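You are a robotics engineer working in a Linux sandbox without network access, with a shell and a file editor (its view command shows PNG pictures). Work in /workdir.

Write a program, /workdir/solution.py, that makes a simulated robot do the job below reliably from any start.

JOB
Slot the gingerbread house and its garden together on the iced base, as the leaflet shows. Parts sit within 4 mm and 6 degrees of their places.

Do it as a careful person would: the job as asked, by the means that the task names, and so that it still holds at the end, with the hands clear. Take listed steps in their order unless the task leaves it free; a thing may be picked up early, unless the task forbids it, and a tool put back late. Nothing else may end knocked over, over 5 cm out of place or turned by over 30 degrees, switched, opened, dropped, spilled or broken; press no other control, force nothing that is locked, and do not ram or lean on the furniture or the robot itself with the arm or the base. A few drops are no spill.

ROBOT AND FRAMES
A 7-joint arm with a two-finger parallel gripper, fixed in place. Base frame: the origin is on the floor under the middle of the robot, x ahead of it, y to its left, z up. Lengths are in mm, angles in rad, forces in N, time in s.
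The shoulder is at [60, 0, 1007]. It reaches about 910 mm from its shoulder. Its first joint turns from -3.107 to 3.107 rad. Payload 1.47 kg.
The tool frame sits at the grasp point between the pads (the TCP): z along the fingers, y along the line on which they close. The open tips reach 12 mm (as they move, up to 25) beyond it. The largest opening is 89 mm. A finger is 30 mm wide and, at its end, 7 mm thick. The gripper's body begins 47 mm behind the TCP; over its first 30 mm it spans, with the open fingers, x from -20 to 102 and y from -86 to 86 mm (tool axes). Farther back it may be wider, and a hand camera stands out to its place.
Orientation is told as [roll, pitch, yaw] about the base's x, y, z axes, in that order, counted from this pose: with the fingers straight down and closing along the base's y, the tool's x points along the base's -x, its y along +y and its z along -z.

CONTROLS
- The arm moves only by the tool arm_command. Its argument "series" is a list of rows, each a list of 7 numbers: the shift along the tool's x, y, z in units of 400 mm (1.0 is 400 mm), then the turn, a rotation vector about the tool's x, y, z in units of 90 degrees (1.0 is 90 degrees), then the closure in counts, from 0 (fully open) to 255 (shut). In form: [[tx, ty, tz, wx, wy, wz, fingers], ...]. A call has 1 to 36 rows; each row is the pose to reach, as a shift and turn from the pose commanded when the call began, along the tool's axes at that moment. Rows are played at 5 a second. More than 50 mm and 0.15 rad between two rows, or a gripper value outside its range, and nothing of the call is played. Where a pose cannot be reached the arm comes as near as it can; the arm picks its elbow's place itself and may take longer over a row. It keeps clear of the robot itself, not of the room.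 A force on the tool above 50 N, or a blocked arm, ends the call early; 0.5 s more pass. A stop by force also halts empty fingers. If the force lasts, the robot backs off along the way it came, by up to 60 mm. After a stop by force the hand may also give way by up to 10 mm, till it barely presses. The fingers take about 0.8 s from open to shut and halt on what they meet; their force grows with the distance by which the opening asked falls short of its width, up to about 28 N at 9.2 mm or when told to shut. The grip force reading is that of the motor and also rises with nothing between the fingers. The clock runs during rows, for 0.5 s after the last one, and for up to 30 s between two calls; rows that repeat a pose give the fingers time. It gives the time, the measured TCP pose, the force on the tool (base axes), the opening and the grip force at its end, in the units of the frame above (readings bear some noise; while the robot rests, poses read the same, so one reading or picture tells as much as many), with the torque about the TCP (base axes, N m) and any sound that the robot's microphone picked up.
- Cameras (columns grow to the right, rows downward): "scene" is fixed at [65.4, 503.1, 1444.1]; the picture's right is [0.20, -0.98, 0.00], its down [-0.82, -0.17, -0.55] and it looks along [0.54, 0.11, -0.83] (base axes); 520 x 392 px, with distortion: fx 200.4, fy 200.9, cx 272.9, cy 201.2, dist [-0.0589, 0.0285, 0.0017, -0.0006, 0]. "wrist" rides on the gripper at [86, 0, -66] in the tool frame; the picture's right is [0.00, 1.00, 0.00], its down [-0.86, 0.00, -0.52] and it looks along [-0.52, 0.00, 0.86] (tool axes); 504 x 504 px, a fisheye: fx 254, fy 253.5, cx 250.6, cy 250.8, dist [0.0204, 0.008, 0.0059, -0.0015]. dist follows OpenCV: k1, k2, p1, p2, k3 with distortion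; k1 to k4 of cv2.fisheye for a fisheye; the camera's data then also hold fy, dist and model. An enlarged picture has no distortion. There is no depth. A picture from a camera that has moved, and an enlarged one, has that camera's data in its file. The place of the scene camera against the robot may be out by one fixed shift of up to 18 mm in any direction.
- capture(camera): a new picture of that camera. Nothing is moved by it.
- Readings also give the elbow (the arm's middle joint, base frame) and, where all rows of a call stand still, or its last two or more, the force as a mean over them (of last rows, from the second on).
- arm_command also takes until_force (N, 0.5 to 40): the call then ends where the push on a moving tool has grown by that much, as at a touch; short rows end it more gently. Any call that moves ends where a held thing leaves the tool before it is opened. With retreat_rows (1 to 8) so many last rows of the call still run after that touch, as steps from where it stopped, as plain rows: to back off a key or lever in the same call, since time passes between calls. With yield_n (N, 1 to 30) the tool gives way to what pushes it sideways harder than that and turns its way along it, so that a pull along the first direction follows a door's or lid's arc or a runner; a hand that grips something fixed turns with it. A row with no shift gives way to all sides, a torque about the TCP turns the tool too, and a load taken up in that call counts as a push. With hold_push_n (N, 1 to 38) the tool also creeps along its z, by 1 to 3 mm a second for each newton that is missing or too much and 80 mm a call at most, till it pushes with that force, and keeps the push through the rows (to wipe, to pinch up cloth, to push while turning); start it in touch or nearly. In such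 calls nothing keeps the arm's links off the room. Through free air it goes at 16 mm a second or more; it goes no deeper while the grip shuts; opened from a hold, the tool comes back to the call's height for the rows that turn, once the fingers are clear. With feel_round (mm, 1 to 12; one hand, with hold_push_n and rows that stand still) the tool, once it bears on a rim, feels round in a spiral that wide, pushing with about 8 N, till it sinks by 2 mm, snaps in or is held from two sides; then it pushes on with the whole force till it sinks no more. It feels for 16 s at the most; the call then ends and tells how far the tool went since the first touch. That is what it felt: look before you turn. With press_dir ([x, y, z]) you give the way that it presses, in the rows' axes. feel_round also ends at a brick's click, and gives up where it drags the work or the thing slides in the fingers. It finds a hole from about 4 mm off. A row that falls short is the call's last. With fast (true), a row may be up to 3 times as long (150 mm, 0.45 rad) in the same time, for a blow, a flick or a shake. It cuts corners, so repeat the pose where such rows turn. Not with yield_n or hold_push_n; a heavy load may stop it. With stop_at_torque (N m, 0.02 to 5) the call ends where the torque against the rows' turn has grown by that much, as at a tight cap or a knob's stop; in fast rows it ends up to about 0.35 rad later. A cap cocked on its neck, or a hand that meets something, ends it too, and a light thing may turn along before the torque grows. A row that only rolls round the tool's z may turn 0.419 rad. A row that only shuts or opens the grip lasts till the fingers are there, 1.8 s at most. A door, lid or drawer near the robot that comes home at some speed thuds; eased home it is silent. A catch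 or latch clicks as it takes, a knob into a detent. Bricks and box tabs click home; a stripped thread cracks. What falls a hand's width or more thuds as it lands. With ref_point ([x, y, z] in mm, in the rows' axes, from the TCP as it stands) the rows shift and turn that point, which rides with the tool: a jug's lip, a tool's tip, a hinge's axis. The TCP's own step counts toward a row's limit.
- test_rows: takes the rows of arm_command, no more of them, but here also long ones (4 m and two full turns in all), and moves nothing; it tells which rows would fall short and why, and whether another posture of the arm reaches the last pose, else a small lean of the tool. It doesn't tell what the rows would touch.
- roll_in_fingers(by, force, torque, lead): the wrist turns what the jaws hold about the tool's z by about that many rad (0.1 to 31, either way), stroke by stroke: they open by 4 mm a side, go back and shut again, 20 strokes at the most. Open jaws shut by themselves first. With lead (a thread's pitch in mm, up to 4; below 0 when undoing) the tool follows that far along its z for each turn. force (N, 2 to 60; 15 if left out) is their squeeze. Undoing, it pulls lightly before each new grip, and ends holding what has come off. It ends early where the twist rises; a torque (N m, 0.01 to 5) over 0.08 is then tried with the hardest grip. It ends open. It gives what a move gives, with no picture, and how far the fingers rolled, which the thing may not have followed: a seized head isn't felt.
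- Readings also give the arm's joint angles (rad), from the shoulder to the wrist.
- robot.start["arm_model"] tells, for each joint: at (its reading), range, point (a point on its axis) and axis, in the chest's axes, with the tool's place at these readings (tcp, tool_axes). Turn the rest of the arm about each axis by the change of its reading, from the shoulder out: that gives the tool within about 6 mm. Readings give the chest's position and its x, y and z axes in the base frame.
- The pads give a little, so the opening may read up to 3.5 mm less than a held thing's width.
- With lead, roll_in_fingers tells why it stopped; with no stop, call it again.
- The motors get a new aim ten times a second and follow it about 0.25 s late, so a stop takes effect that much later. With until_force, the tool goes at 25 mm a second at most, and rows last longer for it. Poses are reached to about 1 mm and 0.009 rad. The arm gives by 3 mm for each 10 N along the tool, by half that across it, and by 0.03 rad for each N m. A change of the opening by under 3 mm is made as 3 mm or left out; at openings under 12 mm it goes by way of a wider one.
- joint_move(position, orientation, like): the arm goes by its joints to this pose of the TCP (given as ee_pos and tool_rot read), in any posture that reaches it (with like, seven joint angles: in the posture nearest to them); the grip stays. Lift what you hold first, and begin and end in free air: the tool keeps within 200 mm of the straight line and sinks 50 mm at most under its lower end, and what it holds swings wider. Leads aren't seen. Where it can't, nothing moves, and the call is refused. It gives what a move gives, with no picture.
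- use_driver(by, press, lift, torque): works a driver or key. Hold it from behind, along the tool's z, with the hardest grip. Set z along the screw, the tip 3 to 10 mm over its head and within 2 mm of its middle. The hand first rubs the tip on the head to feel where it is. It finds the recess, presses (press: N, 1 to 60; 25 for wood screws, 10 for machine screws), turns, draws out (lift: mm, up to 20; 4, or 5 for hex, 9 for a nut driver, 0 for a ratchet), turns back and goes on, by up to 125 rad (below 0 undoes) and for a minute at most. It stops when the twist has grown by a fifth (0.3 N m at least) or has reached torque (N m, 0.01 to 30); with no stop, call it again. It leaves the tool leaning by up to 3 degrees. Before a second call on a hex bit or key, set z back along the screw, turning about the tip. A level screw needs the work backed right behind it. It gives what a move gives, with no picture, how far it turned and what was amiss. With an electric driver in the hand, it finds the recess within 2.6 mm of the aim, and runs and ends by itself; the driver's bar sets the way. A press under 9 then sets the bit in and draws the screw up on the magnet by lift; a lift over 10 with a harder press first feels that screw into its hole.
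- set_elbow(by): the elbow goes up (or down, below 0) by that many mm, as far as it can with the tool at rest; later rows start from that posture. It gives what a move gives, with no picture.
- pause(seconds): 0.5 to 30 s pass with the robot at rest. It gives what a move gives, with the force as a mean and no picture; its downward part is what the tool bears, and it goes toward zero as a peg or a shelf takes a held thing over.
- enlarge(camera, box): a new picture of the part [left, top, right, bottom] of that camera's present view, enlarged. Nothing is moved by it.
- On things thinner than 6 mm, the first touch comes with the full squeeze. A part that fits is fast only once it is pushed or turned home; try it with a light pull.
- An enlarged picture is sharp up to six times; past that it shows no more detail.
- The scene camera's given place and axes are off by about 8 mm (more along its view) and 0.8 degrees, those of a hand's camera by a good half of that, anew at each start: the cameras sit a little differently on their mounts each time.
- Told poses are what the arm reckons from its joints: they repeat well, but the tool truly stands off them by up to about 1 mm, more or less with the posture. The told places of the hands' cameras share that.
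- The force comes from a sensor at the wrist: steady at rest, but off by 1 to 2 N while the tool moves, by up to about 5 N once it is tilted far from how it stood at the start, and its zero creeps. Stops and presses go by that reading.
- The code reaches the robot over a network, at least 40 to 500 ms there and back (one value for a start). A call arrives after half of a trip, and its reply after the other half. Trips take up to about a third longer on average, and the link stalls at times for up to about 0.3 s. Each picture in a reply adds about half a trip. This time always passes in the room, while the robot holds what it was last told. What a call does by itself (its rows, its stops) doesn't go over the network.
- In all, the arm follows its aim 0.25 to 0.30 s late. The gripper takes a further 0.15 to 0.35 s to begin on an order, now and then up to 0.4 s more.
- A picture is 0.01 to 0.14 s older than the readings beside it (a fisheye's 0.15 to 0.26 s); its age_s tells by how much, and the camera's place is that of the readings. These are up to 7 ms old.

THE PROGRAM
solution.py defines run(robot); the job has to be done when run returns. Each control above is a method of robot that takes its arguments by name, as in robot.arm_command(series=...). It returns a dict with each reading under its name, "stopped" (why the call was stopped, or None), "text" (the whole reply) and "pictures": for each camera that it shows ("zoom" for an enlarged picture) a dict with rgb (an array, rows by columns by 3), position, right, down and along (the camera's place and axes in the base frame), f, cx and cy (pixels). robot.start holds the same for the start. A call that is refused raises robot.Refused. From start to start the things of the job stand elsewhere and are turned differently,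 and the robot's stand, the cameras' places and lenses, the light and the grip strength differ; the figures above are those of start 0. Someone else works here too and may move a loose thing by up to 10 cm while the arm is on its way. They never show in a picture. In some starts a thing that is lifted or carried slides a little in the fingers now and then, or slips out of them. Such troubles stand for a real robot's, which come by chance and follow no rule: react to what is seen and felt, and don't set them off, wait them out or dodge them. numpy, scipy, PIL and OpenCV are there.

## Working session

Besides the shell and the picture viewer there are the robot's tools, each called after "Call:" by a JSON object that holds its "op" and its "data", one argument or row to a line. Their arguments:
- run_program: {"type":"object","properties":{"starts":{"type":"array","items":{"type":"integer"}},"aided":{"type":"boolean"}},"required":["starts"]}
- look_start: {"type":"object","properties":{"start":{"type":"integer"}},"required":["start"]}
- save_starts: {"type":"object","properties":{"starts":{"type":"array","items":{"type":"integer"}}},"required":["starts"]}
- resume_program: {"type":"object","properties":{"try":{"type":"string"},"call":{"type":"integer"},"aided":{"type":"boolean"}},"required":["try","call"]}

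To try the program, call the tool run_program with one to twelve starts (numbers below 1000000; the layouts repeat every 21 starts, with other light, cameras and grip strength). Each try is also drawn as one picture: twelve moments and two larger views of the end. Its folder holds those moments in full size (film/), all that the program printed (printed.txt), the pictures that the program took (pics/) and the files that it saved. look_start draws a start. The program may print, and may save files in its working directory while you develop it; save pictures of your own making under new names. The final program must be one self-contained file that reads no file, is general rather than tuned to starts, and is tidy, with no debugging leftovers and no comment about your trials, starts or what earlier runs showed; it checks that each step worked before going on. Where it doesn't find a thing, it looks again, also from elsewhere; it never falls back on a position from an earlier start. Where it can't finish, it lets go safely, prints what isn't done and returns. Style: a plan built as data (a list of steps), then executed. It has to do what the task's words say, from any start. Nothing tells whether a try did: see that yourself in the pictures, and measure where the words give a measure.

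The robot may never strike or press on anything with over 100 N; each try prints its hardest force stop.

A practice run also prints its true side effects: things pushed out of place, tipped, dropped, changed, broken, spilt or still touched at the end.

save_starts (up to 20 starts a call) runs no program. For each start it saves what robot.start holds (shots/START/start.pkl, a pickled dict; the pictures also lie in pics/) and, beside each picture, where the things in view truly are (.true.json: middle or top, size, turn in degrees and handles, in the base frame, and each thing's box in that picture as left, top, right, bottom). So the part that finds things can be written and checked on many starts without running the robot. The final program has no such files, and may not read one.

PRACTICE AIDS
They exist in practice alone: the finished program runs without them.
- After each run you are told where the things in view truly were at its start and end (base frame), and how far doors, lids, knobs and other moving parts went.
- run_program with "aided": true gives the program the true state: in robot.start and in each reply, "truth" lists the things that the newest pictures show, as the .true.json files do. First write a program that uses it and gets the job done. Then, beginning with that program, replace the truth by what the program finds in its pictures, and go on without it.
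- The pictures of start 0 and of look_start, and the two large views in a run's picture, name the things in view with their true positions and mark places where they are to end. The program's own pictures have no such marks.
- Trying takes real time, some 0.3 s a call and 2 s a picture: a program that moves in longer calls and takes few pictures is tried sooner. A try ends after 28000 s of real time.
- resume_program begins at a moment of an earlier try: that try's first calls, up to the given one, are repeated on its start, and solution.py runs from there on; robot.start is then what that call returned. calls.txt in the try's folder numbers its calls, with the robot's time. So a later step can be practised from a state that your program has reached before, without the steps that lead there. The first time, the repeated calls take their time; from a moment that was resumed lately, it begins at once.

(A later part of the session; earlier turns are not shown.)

View /tmp/a.png

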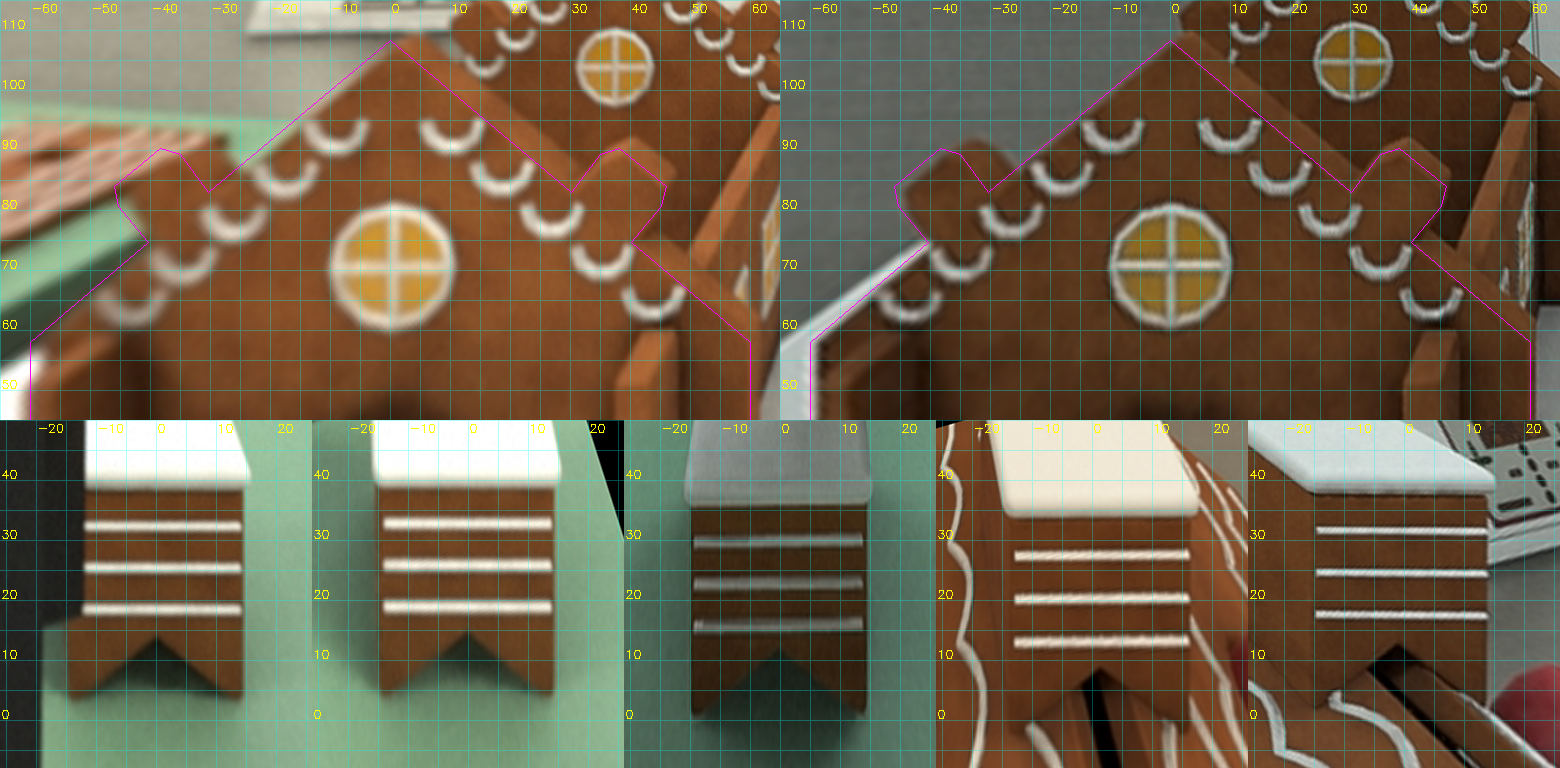

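```bash
cd /workdir && ls && wc -l src/*.py dev/*.py && cat build.sh && cat src/00_head.py src/10_solids.py src/20_shapes.py
```

```text
__pycache__
build.sh
dev
mont.py
pics
runs
shots
solution.py
src
start0
v
   113 src/00_head.py
   174 src/10_solids.py
   105 src/20_shapes.py
   120 src/30_views.py
   141 src/40_fit.py
   171 src/45_search.py
   206 src/50_arm.py
   115 src/60_plan.py
   106 src/65_grips.py
   393 src/70_scene.py
   223 src/80_build.py
    55 dev/S.py
     2 dev/_state.py
    55 dev/ba0.py
     2 dev/ed.py
   150 dev/hooks.py
    51 dev/kin.py
     9 dev/lay.py
    77 dev/lib0.py
    15 dev/mkresume.py
    12 dev/t1.py
    20 dev/t2.py
    31 dev/t3.py
    30 dev/t4.py
    17 dev/t5.py
    25 dev/t6.py
     9 dev/t7.py
    16 dev/t8.py
    16 dev/t9.py
    30 dev/util.py
    31 dev/x1.py
    22 dev/x10.py
    35 dev/x11.py
    40 dev/x12.py
    29 dev/x13.py
    29 dev/x14.py
    20 dev/x2.py
    24 dev/x3.py
     7 dev/x4.py
    21 dev/x5.py
    15 dev/x6.py
    24 dev/x7.py
    22 dev/x8.py
    26 dev/x9.py
    25 dev/xh.py
  2859 total
#!/bin/bash
# build.sh [extra files appended]
cat /workdir/src/[0-9]*.py "$@" > /workdir/solution.py
"""Builds the gingerbread house and its garden on the iced base, in the leaflet's order.

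Every thing is known by its shape. It is found by its colours, and its pose is then measured by
fitting its outline to the pictures. Lengths are in mm, angles in rad, poses are 4 x 4 matrices.
"""

from collections import namedtuple
from contextlib import suppress
from functools import lru_cache
from itertools import product

import cv2
import numpy as np
from scipy.ndimage import gaussian_filter1d, maximum_filter, uniform_filter1d
from scipy.spatial.transform import Rotation

X, Y, Z = np.eye(3)
DEG = np.pi / 180


# ---------------------------------------------------------------------------------------------
# Poses
# ---------------------------------------------------------------------------------------------

def unit(v):
    v = np.asarray(v, float)
    return v / (np.linalg.norm(v, axis=-1, keepdims=True) + 1e-12)


def pose(rotation=np.eye(3), position=(0, 0, 0)):
    T = np.eye(4)
    T[:3, :3], T[:3, 3] = rotation, position
    return T


def shift(x=0.0, y=0.0, z=0.0):
    return pose(position=(x, y, z))


def turn(axis, angle):
    return pose(Rotation.from_rotvec(np.multiply(axis, angle)).as_matrix())


def spot(x, y, z=0.0, yaw=0.0):
    return shift(x, y, z) @ turn(Z, yaw)


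def inverse(T):
    return pose(T[:3, :3].T, -T[:3, :3].T @ T[:3, 3])


def twist(step):
    """The pose given by a shift and a rotation vector."""
    return pose(Rotation.from_rotvec(step[3:]).as_matrix(), step[:3])


def between(A, B):
    """The shift and the rotation vector from A to B, in A's axes."""
    T = inverse(A) @ B
    return np.r_[T[:3, 3], Rotation.from_matrix(T[:3, :3]).as_rotvec()]


def apart(A, B):
    """The distance and the angle between two poses."""
    step = between(A, B)
    return np.linalg.norm(step[:3]), np.linalg.norm(step[3:])


def carry(T, points):
    return np.asarray(points, float) @ T[:3, :3].T + T[:3, 3]


def bearing(v):
    return np.arctan2(v[1], v[0])


def wrap(angle):
    return (angle + np.pi) % (2 * np.pi) - np.pi


def ramp(value, low, high):
    return np.clip((value - low) / (high - low), 0, 1)


class Frame:
    """A pose that rides on another one."""

    def __init__(self, local, parent=None):
        self.local, self.parent = local, parent

    @property
    def pose(self):
        return self.local if self.parent is None else self.parent.pose @ self.local

    @property
    def position(self):
        return self.pose[:3, 3]

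    def put(self, T, parent=None):
        self.local, self.parent = (T if parent is None else inverse(parent.pose) @ T), parent

    def rides_on(self, frame):
        return self is frame or (self.parent is not None and self.parent.rides_on(frame))


class Body(Frame):
    """A thing of known shape."""

    def __init__(self, name, shape, local, parent=None):
        super().__init__(local, parent)
        self.name, self.shape = name, shape


# ---------------------------------------------------------------------------------------------
# Solids
# ---------------------------------------------------------------------------------------------

Edges = namedtuple("Edges", "points tangents left right colours")


class Region:
    """The signed distance to a flat outline with holes."""

    def __init__(self, outline, holes=()):
        outline = np.array(outline, float)
        self.cell = max(0.2, np.ptp(outline, axis=0).max() / 700)
        self.low, self.high = outline.min(0) - 20, outline.max(0) + 20
        mask = np.zeros(np.ceil((self.high - self.low) / self.cell).astype(int)[::-1] + 1, np.uint8)
        for fill, loop in [(1, outline)] + [(0, hole) for hole in holes]:
            corners = np.round((np.array(loop) - self.low) / self.cell * 16).astype(np.int32)
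            cv2.fillPoly(mask, [corners], fill, shift=4)
        outside, inside = (cv2.distanceTransform(m, cv2.DIST_L2, 0) for m in (1 - mask, mask))
        self.field = (outside - inside) * self.cell

    def distance(self, u, v):
        near_u, near_v = np.clip(u, self.low[0], self.high[0]), np.clip(v, self.low[1], self.high[1])
        column = ((near_u - self.low[0]) / self.cell + 0.5).astype(int)
        row = ((near_v - self.low[1]) / self.cell + 0.5).astype(int)
        return self.field[row, column] + np.hypot(u - near_u, v - near_v)


def loft_edges(rings, colours, spacing, caps=None):
    """Points along the edges of the skin over a stack of rings, with the normals on both sides."""
    onward = np.roll(rings, -1, 1)
    faces = unit(np.cross(onward[:-1] - rings[1:], onward[1:] - rings[:-1]))
    if caps is None:
        caps = unit([-np.cross(rings[0], onward[0]).sum(0), np.cross(rings[-1], onward[-1]).sum(0)])
    bands = np.concatenate([np.broadcast_to(caps[0], faces[:1].shape), faces,
                            np.broadcast_to(caps[1], faces[:1].shape)])
    colours = np.broadcast_to(colours, len(rings))[:, None].repeat(rings.shape[1], 1)
    around, along = (rings, onward, bands[:-1], bands[1:]), (rings[:-1], rings[1:], np.roll(faces, 1, 1), faces)
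    start, end, left, right = (np.r_[a.reshape(-1, 3), b.reshape(-1, 3)] for a, b in zip(around, along))
    colours = np.r_[colours.ravel(), colours[:-1].ravel()]
    counts = np.ceil(np.linalg.norm(end - start, axis=1) / spacing).astype(int)
    edge = np.repeat(np.arange(len(counts)), counts)
    share = (np.arange(len(edge)) - (np.cumsum(counts) - counts)[edge] + 0.5) / counts[edge]
    points = start[edge] + share[:, None] * (end - start)[edge]
    return Edges(points, unit(end - start)[edge], left[edge], right[edge], colours[edge])


def joined(edge_sets):
    return Edges(*(np.concatenate(field) for field in zip(*edge_sets)))


def counterclockwise(loop):
    loop = np.array(loop, float)
    onward = np.roll(loop, -1, 0)
    return loop if (loop[:, 0] * onward[:, 1] - loop[:, 1] * onward[:, 0]).sum() > 0 else loop[::-1]


class Solid:
    """A piece of a shape: its edges, and the signed distance to it."""

    def __init__(self, colour, edges, field, frame, low, high):
        self.colour, self.field, self.frame, self.back = colour, field, frame, inverse(frame)
        self.low, self.high = np.array(low, float), np.array(high, float)
        self.corners = carry(frame, list(product(*zip(low, high))))
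        self.edges = Edges(carry(frame, edges.points), *(v @ frame[:3, :3].T for v in edges[1:4]), edges.colours)

    def distance(self, points, cap):
        points = carry(self.back, points)
        near = ((points > self.low - cap) & (points < self.high + cap)).all(-1)
        distance = np.full(near.shape, float(cap))
        distance[near] = np.minimum(self.field(points[near]), cap)
        return distance

    def hit(self, origin, rays, margin):
        """How far each ray goes till it comes within the margin of the solid."""
        origin, rays = carry(self.back, origin), rays @ self.frame[:3, :3] + 1e-9
        a, b = (self.low - margin - origin) / rays, (self.high + margin - origin) / rays
        enter, leave = np.maximum(np.minimum(a, b).max(1), 0), np.maximum(a, b).min(1)
        depth, through = np.full(len(rays), np.inf), np.flatnonzero(leave > enter)
        if len(through):
            steps = np.linspace(enter[through], leave[through], 40, axis=1)
            inside = self.field(origin + steps[..., None] * rays[through, None]) < margin
            depth[through] = np.where(inside, steps, np.inf).min(1)
        return depth


def prism(colour, outline, bottom, top, holes=(), frame=np.eye(4), spacing=1.5, rims_only=False):
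    """An outline drawn out along z. With rims_only it is known by the rims of its top face alone."""
    region = Region(outline, holes)

    def field(p):
        across, along = region.distance(p[..., 0], p[..., 1]), np.maximum(bottom - p[..., 2], p[..., 2] - top)
        return np.hypot(np.maximum(across, 0), np.maximum(along, 0)) + np.minimum(np.maximum(across, along), 0)

    loops = [counterclockwise(outline)] + [counterclockwise(hole)[::-1] for hole in holes]
    rings = [np.array([np.c_[loop, np.full(len(loop), z)] for z in (bottom, top)]) for loop in loops]
    edges = joined(loft_edges(ring, colour, spacing, (-Z, Z)) for ring in rings)
    if rims_only:
        edges = Edges(*(column[edges.right[:, 2] > 0.9] for column in edges))
        edges = edges._replace(left=0.01 * edges.left - Z)
    return Solid(colour, edges, field, frame, [*loops[0].min(0), bottom], [*loops[0].max(0), top])


def lathe(colour, profile, frame=np.eye(4), sides=24, spacing=2.0):
    """The solid swept by a profile of (radius, height), listed from the bottom up."""
    region = Region(mirrored(profile))
    rings = np.array([np.c_[circle(r, count=sides), np.full(sides, z)] for r, z in profile])
    return Solid(colour, loft_edges(rings, colour, spacing),
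                 lambda p: region.distance(np.hypot(p[..., 0], p[..., 1]), p[..., 2]),
                 frame, rings.min((0, 1)), rings.max((0, 1)))


def circle(radius, x=0.0, y=0.0, count=24, first=0.0, last=None):
    angles = np.linspace(0, 2 * np.pi, count, endpoint=False) if last is None else np.linspace(first, last, count)
    return np.c_[x + radius * np.cos(angles), y + radius * np.sin(angles)]


def rectangle(length, width, x=0.0, y=0.0, corner=0.0):
    return np.concatenate([
        circle(corner, x + sx * (length / 2 - corner), y + sy * (width / 2 - corner),
               5 if corner else 1, k * np.pi / 2, (k + 1) * np.pi / 2)
        for k, (sx, sy) in enumerate([(1, 1), (-1, 1), (-1, -1), (1, -1)])])


def mirrored(half):
    """The whole outline from its right half, listed from the bottom up."""
    half = np.array(half, float)
    return np.r_[half, half[half[:, 0] > 0][::-1] * (-1, 1)]


class Shape:
    """A union of solids. The more gloss, the more its edges count even where their colour is off."""

    def __init__(self, *solids, gloss=0.0):
        self.solids, self.gloss = solids, gloss
        self.low = np.min([solid.corners.min(0) for solid in solids], 0)
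        self.high = np.max([solid.corners.max(0) for solid in solids], 0)
        self.centre, self.radius = (self.low + self.high) / 2, np.linalg.norm(self.high - self.low) / 2
        edges = joined(solid.edges for solid in solids)
        on_skin = np.abs(self.distance(edges.points)) < 0.7
        self.edges = Edges(*(field[on_skin] for field in edges))
        _, sparse = np.unique(np.round(self.edges.points / 3), axis=0, return_index=True)
        self.points = self.edges.points[sparse]

    def distance(self, points, cap=3.0):
        """The signed distance of the points, told up to the cap."""
        near = ((points > self.low - cap) & (points < self.high + cap)).all(-1)
        distance = np.full(near.shape, float(cap))
        if near.any():
            distance[near] = np.min([solid.distance(points[near], cap) for solid in self.solids], 0)
        return distance


def carry_many(poses, points):
    return points @ poses[:, :3, :3].transpose(0, 2, 1) + poses[:, None, :3, 3]


def clearance(shape, poses, bodies, cap):
    """The least distance from the bodies of a shape at each of the poses, told up to the cap."""
    poses = np.reshape(poses, (-1, 4, 4))
    least = np.full(len(poses), float(cap))
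    for body in bodies:
        there = inverse(body.pose) @ poses
        back = np.linalg.inv(there)
        near = least > -1
        for one, other, placed in ((shape, body.shape, there), (body.shape, shape, back)):
            corners = carry_many(placed, np.array(list(product(*zip(one.low, one.high)))))
            near &= ((corners.min(1) < other.high + cap) & (corners.max(1) > other.low - cap)).all(1)
        for one, other, placed in ((shape, body.shape, there), (body.shape, shape, back)):
            if near.any():
                least[near] = np.minimum(least[near], other.distance(carry_many(placed[near], one.points), cap).min(1))
    return least


# ---------------------------------------------------------------------------------------------
# The kit, and the hand
# ---------------------------------------------------------------------------------------------

BROWN, CHOCOLATE, DARK_GREEN, LIGHT_GREEN, RED, WHITE, MINT, ORANGE, INK, PLAIN = range(10)
BLACK = CHOCOLATE

THICK = 6.0
PLAY = 1.2
BOARD = 20.0
DEPTH = 8.0
STOCK_DEPTH = 11.0
SLOPE = np.arctan(0.8)
UPRIGHT = turn(X, np.pi / 2)
SIDEWAYS = pose(np.c_[Y, Z, X])


def plate(colour, half):
    """A flat part that stands on the origin, along x."""
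    return Shape(prism(colour, mirrored(half), -THICK / 2, THICK / 2, frame=UPRIGHT))


def slot(length, x, y):
    return rectangle(length + 1.6, THICK + PLAY, x, y)


def slot_across(length, x, y):
    return rectangle(THICK + PLAY, length + 1.6, x, y)


def iced_base():
    holes = [slot(30, 0, -12), circle(12.25, -112, 70), slot(120, 0, 0), slot(120, 0, 80)]
    for side in (-1, 1):
        holes += [slot_across(112, 45 * side, 40), slot(70, 78 * side, -94), circle(4.5, 34 * side, -58),
                  slot(30, 102 * side, -35), slot_across(30, 102 * side, -35)]
    return Shape(prism(WHITE, rectangle(268, 218, corner=15), -DEPTH, 0, holes, spacing=2, rims_only=True),
                 prism(PLAIN, rectangle(280, 230), -BOARD, -DEPTH, spacing=5),
                 *(prism(BROWN, circle(8, 0, -32 - 21 * k), 0, 0.8) for k in range(4)))


def candy_cane():
    path = np.r_[np.linspace((0, 0), (0, 53), 14), circle(9, 9, 53, 8, np.pi, 0)[1:], [(18, 49)]]
    stripes = []
    for k, (start, end) in enumerate(zip(path, path[1:])):
        frame = shift(start[0], 0, start[1]) @ turn(Y, np.arctan2(*(end - start)))
        stripes.append(lathe(RED if k % 2 else WHITE, [(4, 0), (4, np.linalg.norm(end - start))], frame, 16, 1.1))
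    return Shape(*stripes)


def sugar_snowman():
    return Shape(
        lathe(WHITE, [(11.5, 0), (11.5, 10), (14, 12.5), (15, 16.5), (14.2, 21.5), (12, 26), (9.5, 29)]),
        lathe(RED, [(10.2, 29), (10.8, 30.5), (10.2, 32)]),
        lathe(WHITE, [(9, 32), (10.6, 35), (11, 38), (10.4, 41.5), (8.5, 45)]),
        lathe(CHOCOLATE, [(11.7, 45), (11.7, 47)]),
        lathe(CHOCOLATE, [(7, 47), (7, 57)]),
        lathe(ORANGE, [(1.3, 10), (1.3, 15)], shift(z=38) @ UPRIGHT, 12, 0.7), gloss=0.7)


TREE = [(15, 0), (15, 12), (27, 12), (16.7, 31), (22.7, 31), (12.3, 49), (17.4, 49)]
WALL = plate(BROWN, [(56, 0), (56, 62), (45, 62), (43.6, 59), (43.6, 31), (36.4, 31), (36.4, 59), (35, 62)])
GABLE = plate(BROWN, [(40, 0), (41.4, 3), (41.4, 32), (48.6, 32), (48.6, 3), (50, 0), (60, 0), (60, 60), (40.7, 75.5),
                      (45, 80.9), (45.8, 84.2), (38, 90.5), (34.9, 89), (30.5, 83.6), (0, 108)])
DOOR = plate(CHOCOLATE, np.r_[[(15, 0)], circle(15, 0, 34, 5, 0, np.pi / 2).round(6)])
FENCE = plate(BROWN, [(35, 0), (35, 29.6), (28, 36.4), (21, 29.5), (14, 36.4), (7, 29.5), (0, 36.4)])
DARK_TREE = plate(DARK_GREEN, TREE + [(6.7, 66), (5, 66), (3.6, 63), (3.6, 33)])
LIGHT_TREE = plate(LIGHT_GREEN, [(3.6, 34.6), (3.6, 3), (5, 0)] + TREE + [(0, 76)])
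ROOF = Shape(prism(BROWN, rectangle(90, 124), 0, THICK, [rectangle(16, 8.4, 0, y) for y in (-40, 40)]),
             lathe(RED, [(9, 6), (9, 16), (7.5, 20.5), (4.5, 23), (0.5, 24)]))
CHIMNEY = Shape(prism(BROWN, mirrored([(0, 12), (14.6, 0.3), (15, 1), (15, 38)]), -13, 13, frame=UPRIGHT),
                prism(WHITE, rectangle(31.2, 27.2, corner=1.5), 38, 40.5))
CANE = candy_cane()
SNOWMAN = sugar_snowman()
BASE = iced_base()
RACK = Shape(prism(WHITE, rectangle(272, 300, 0, -115, 12), -BOARD, 0, spacing=3, rims_only=True))
TRAY = Shape(prism(MINT, rectangle(271, 300, 0, -68, 12), -BOARD, 0, spacing=3, rims_only=True))
LEANING = turn(X, 60 * DEG)
LEAFLET = Shape(prism(PLAIN, rectangle(430, 305, 0, 150), -4, 4, frame=LEANING, spacing=4),
                prism(PLAIN, rectangle(430, 150, 0, 75), 0, 3, spacing=8))
TABLE = Shape(prism(PLAIN, rectangle(3000, 3000), -40, 0, spacing=3000))


def fingertip(opening):
    return np.interp(opening, [22, 47, 70, 89], [25, 23.5, 19, 12])


@lru_cache(maxsize=None)
def hand(opening):
    """The gripper, the hand camera and the wrist, in the tool frame."""
    pad, tip = opening / 2, fingertip(opening)
    knuckle = np.interp(opening, [0, 22, 47, 89], [53, 62, 73, 86])
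    solids = [prism(BLACK, mirrored([(22, -45), (26, -52), (38, -110), (38, -165)]), -54, 54, frame=UPRIGHT, spacing=3),
              prism(BLACK, rectangle(24, 30, -47), -125, -82, spacing=3),
              lathe(BLACK, [(46, -300), (46, -165)], spacing=6)]
    for side in (-1, 1):
        links = [(pad + 1, tip - 40), (pad + 16, tip - 38), (pad + 22, tip - 44), (knuckle - 6, tip - 62),
                 (knuckle, tip - 68), (knuckle, tip - 80), (pad + 1, tip - 80)]
        solids += [prism(BLACK, rectangle(30, 7, 0, side * (pad + 3.5)), tip - 40, tip, spacing=3),
                   prism(BLACK, rectangle(20, 7, 0, side * (pad + 10.5)), tip - 45, tip - 8, spacing=3),
                   prism(BLACK, np.multiply(links, (side, 1)), -18, 18, frame=SIDEWAYS, spacing=3)]
    camera = prism(BLACK, [(30, -135), (30, -100), (74, -66), (100, -62), (111, -75), (111, -110)], -18, 18,
                   frame=UPRIGHT, spacing=3)
    return Shape(*solids), Shape(*solids, camera)
```

```bash
cd /workdir && cat src/30_views.py src/40_fit.py
```

```text
# ---------------------------------------------------------------------------------------------
# Pictures
# ---------------------------------------------------------------------------------------------

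def likeness(colour, pixels):
    """How much white-balanced pixels, with white near 1, look like one of the kit's colours."""
    top, bottom = pixels.max(-1), pixels.min(-1)
    red, green, blue = np.moveaxis(pixels, -1, 0)
    hue = np.arctan2(np.sqrt(3) * (green - blue), 2 * red - green - blue) / DEG
    strength = (top - bottom) / (top + 0.05)

    def tinted(low, high, least, soft=5):
        return ramp(hue, low - soft, low) * ramp(-hue, -high - soft, -high) * ramp(strength, 0.6 * least, least)

    if colour == BROWN:
        return tinted(13, 36, 0.33)
    if colour == ORANGE:
        return tinted(20, 45, 0.5)
    if colour == RED:
        return tinted(-14, 6, 0.4)
    if colour == LIGHT_GREEN:
        return tinted(72, 108, 0.35, 8)
    if colour == DARK_GREEN:
        return tinted(120, 160, 0.45, 8)
    if colour == MINT:
        return tinted(115, 165, 0.13, 12) * ramp(-strength, -0.55, -0.42) * ramp(top, 0.2, 0.35)
    if colour == CHOCOLATE:
        return ramp(-top, -0.5, -0.35)
    return ramp(-strength, -0.2, -0.1) * ramp(top, 0.35, 0.55)


class Camera(Frame):
    """Where a camera sits, and the gains that take out its colour cast."""

    def __init__(self, local):
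        super().__init__(local)
        self.gains = np.ones(3)


def told_pose(picture):
    axes = np.c_[picture["right"], picture["down"], picture["along"]]
    return pose(Rotation.from_matrix(axes).as_matrix(), picture["position"])


class View:
    """A picture, with the camera that took it, what carried that camera, and the hand as it was."""

    def __init__(self, picture, camera, carrier, hand_body):
        self.picture, self.camera, self.carrier, self.hand = picture, camera, carrier, hand_body
        self.height, self.width = picture["rgb"].shape[:2]
        self.focus = np.array([picture["f"], picture.get("fy", picture["f"])])
        self.middle = np.array([picture["cx"], picture["cy"]])
        self.balance()

    def balance(self):
        pixels = self.picture["rgb"] * self.camera.gains
        self.pixels = (pixels / max(np.percentile(pixels.min(-1), 85), 110)).astype(np.float32)

    @property
    def pose(self):
        return self.carrier.pose @ self.camera.local

    def project(self, points):
        x, y, z = np.moveaxis(carry(inverse(self.pose), points), -1, 0)
        model, k = self.picture.get("model"), self.picture.get("dist")
        if model == "fisheye":
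            radius = np.hypot(x, y) + 1e-9
            angle = np.arctan2(radius, z)
            bent = angle * np.polyval([k[3], k[2], k[1], k[0], 1], np.minimum(angle, 1.5) ** 2) / radius
            a, b = x * bent, y * bent
        else:
            a, b = x / np.maximum(z, 1e-3), y / np.maximum(z, 1e-3)
        if model == "radial":
            square = np.minimum(a * a + b * b, 9)
            bent = np.maximum(np.polyval([k[4], k[1], k[0], 1], square), 0.8)
            a, b = (a * bent + 2 * k[2] * a * b + k[3] * (square + 2 * a * a),
                    b * bent + 2 * k[3] * a * b + k[2] * (square + 2 * b * b))
        return np.stack([a, b], -1) * self.focus + self.middle

    def shows(self, places, border=2.0):
        inside = ((places > border) & (places < np.array([self.width, self.height]) - 1 - border)).all(-1)
        if self.picture.get("model") == "fisheye":
            inside &= np.linalg.norm(places - self.middle, axis=-1) < 275
        return inside

    def sample(self, places, image=None):
        places = np.clip(places, -10, 1000).astype(np.float32)
        return cv2.remap(self.pixels if image is None else image, places[..., 0], places[..., 1],
                         cv2.INTER_LINEAR, borderMode=cv2.BORDER_REPLICATE)

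    def cover(self, bodies, margin=0.0):
        """The pixels that the bodies may cover."""
        mask = np.zeros((self.height, self.width), np.uint8)
        eye = inverse(self.pose)
        for body in bodies:
            for solid in body.shape.solids:
                points = carry(body.pose, solid.edges.points)
                seen = carry(eye, points)
                points = points[unit(seen)[:, 2] > 0.15]
                if len(points) > 2:
                    hull = cv2.convexHull(np.clip(self.project(points), -5000, 5000).astype(np.int32))
                    width = np.clip(2 * margin * self.focus[0] / np.linalg.norm(seen, axis=1).mean(), 1, 80)
                    cv2.fillConvexPoly(mask, hull, 1)
                    cv2.polylines(mask, [hull], True, 1, int(width))
        return mask

    def trace(self, points, bodies):
        """How far the rays to the points go, and the colour of what they meet."""
        origin = self.pose[:3, 3]
        rays = unit(points - origin)
        depth, colour = np.full(len(rays), np.inf), np.full(len(rays), -1)
        for body in list(bodies) + [self.hand]:
            T = body.pose
            for solid in body.shape.solids:
                hit = solid.hit(carry(inverse(T), origin), rays @ T[:3, :3], 1.5 if body is self.hand else 0)
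                colour[hit < depth] = solid.colour
                depth = np.minimum(depth, hit)
        return depth, colour


# ---------------------------------------------------------------------------------------------
# Measuring poses by fitting outlines to pictures
# ---------------------------------------------------------------------------------------------

def freedom(shifts, degrees):
    """How far a frame may be off, along and about its own axes."""
    return np.r_[np.broadcast_to(shifts, 3), np.broadcast_to(degrees, 3) * DEG] + 1e-6


class Outline:
    """The part of a body's outline that a view should show, and where the picture has it."""

    def __init__(self, view, body, scenery):
        self.view, self.body = view, body
        T, edges, eye = body.pose, body.shape.edges, view.pose[:3, 3]
        rays = unit(edges.points - carry(inverse(T), eye))
        left, right = (edges.left * rays).sum(1), (edges.right * rays).sum(1)
        across = np.cross(edges.tangents, rays)
        keep = (left * right < 0) & (np.linalg.norm(across, axis=1) > 0.25) & (edges.colours != PLAIN)
        keep &= view.shows(view.project(carry(T, edges.points)), 6)
        outward = unit(across * np.sign((across * (edges.left + edges.right)).sum(1))[:, None])[keep]
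        points, colours = edges.points[keep], edges.colours[keep]
        distance = np.linalg.norm(carry(T, points) - eye, axis=1)
        depth, behind = view.trace(carry(T, points + 0.8 * outward), scenery)
        clear = (depth > distance - 1) & ((behind != colours) | (colours == WHITE))
        depth, _ = view.trace(carry(T, points - 0.8 * outward), [b for b in scenery if b is not body])
        clear &= depth > distance - 1
        self.points, self.outward, self.colours = points[clear], outward[clear], colours[clear]
        self.tangents = edges.tangents[keep][clear]
        self.places = self.normals = self.scales = self.weights = None

    def search(self, reach):
        """Looks for each edge point in the picture, up to reach mm to either side."""
        view, T = self.view, self.body.pose
        places = view.project(carry(T, self.points))
        along = unit(view.project(carry(T, self.points + 0.1 * self.tangents)) - places)
        normals = along[:, ::-1] * (1, -1)
        scales = ((view.project(carry(T, self.points + 0.1 * self.outward)) - places) * normals).sum(1) / 0.1
        normals, scales = normals * np.sign(scales)[:, None], np.abs(scales)
        span = np.clip(reach * scales, 1.5, 70)
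        offsets = np.arange(-np.ceil(span.max()) - 6, np.ceil(span.max()) + 6.1, 0.5)
        line = places[:, None] + offsets[:, None] * normals[:, None]
        profile = sum(view.sample(line + k * along[:, None]) for k in (-1, 0, 1)) / 3
        slope = np.linalg.norm(gaussian_filter1d(profile, 1.6, axis=1, order=1), axis=2)
        like = np.zeros(slope.shape)
        for colour in np.unique(self.colours):
            like[self.colours == colour] = likeness(colour, profile[self.colours == colour])
        brightness = profile.min(2)
        inner = np.where((offsets < 0) & (offsets > -span[:, None] - 6), brightness, 0).max(1, keepdims=True)
        like *= np.where(self.colours[:, None] == WHITE, ramp(brightness / (inner + 0.01), 0.65, 0.85), 1)
        like = uniform_filter1d(like, 4, axis=1)
        peak = (slope >= np.roll(slope, 1, 1)) & (slope > np.roll(slope, -1, 1))
        border = np.maximum(np.roll(like, 5, 1) * (1 - np.roll(like, -6, 1)), self.body.shape.gloss)
        score = peak * ramp(slope, 0.008, 0.05) * border
        score *= (np.abs(offsets) <= span[:, None]) * view.shows(line, 3)
        best = np.argmax(score * (1 - 0.6 * (offsets / span[:, None]) ** 2), 1).clip(1, len(offsets) - 2)
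        rows = np.arange(len(best))
        before, at, after = (slope[rows, best + k] for k in (-1, 0, 1))
        found = offsets[best] + 0.25 * np.clip((before - after) / (before - 2 * at + after - 1e-9), -1, 1)
        self.places, self.normals, self.scales = places + found[:, None] * normals, normals, scales + 1e-6
        self.weights = ramp(score[rows, best], 0.08, 0.5)

    def misses(self):
        """By how many pixels each edge point misses, and how that changes as the point shifts."""
        points = carry(self.body.pose, self.points)
        places = self.view.project(points + np.r_[np.zeros((1, 3)), 0.01 * np.eye(3)][:, None])
        offsets = ((places - self.places) * self.normals).sum(2)
        return points, offsets[0], (offsets[1:] - offsets[0]).T / 0.01

    def matched(self):
        return self.weights * (np.abs(self.misses()[1]) < 0.6 + 0.45 * self.scales)


class Fit:
    """Moves the free frames till the bodies' outlines lie on the edges in the views.

    An edge has no say in a shift that hardly moves it, such as a shift along a plate seen edge on.
    """

    FAINT = 0.12

    def __init__(self, views, bodies, free, scenery, reach, priors=None):
        self.free, self.before = free, {frame: frame.local for frame in free}
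        self.priors = self.before | (priors or {})
        self.outlines, self.information = [], None
        reaches = [reach * 0.55 ** k for k in range(8) if reach * 0.55 ** k > 0.8] + [0.7, 0.7]
        for k, reach in enumerate(reaches):
            if k % 2 == 0:
                outlines = [Outline(view, body, scenery) for view in views for body in bodies]
                self.outlines = [outline for outline in outlines if len(outline.points) > 3]
            for outline in self.outlines:
                outline.search(reach)
            for tolerance in (0.6, 0.3, 0.2, 0.15):
                self.improve(reach * tolerance)

    def improve(self, tolerance):
        frames = list(self.free)
        stiffness = np.concatenate([self.free[frame] ** -2 for frame in frames])
        information = np.diag(stiffness)
        pull = stiffness * np.concatenate([between(self.priors[frame], frame.local) for frame in frames])
        for outline in self.outlines:
            points, misses, slopes = outline.misses()
            rates = np.zeros((len(points), len(frames), 6))
            for k, frame in enumerate(frames):
                view = outline.view
                sign = outline.body.rides_on(frame) - (view.carrier.rides_on(frame) or frame is view.camera)
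                if sign:
                    T = view.pose if frame is view.camera else frame.pose
                    own = slopes @ T[:3, :3]
                    own *= np.abs(unit(own)) > self.FAINT
                    rates[:, k] = sign * np.c_[own, np.cross(carry(inverse(T), points), own)]
            rates = rates.reshape(len(points), -1)
            weights = outline.weights / (1 + (misses / (0.3 + tolerance * outline.scales)) ** 2) ** 2
            weights = weights / (0.7 + 0.2 * outline.scales) ** 2
            information += rates.T @ (weights[:, None] * rates)
            pull += rates.T @ (weights * misses)
        for frame, step in zip(frames, np.linalg.solve(information, -pull).reshape(-1, 6)):
            frame.local = frame.local @ twist(step)
        self.information = information

    def undo(self):
        for frame, local in self.before.items():
            frame.local = local

    def support(self, body, view=None):
        """How many of the body's edge points were found in their place, and what share that is."""
        matches = [outline.matched() for outline in self.outlines
                   if outline.body is body and view in (None, outline.view)]
        matches = np.concatenate(matches + [[0]])
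        return matches.sum(), matches.mean()

    def finds(self, body):
        found, share = self.support(body)
        return found >= 15 and share >= 0.4

    def spread(self, frame):
        """How far off the frame may still be."""
        k = 6 * list(self.free).index(frame)
        return np.sqrt(np.diag(np.linalg.inv(self.information))[k:k + 6])
```

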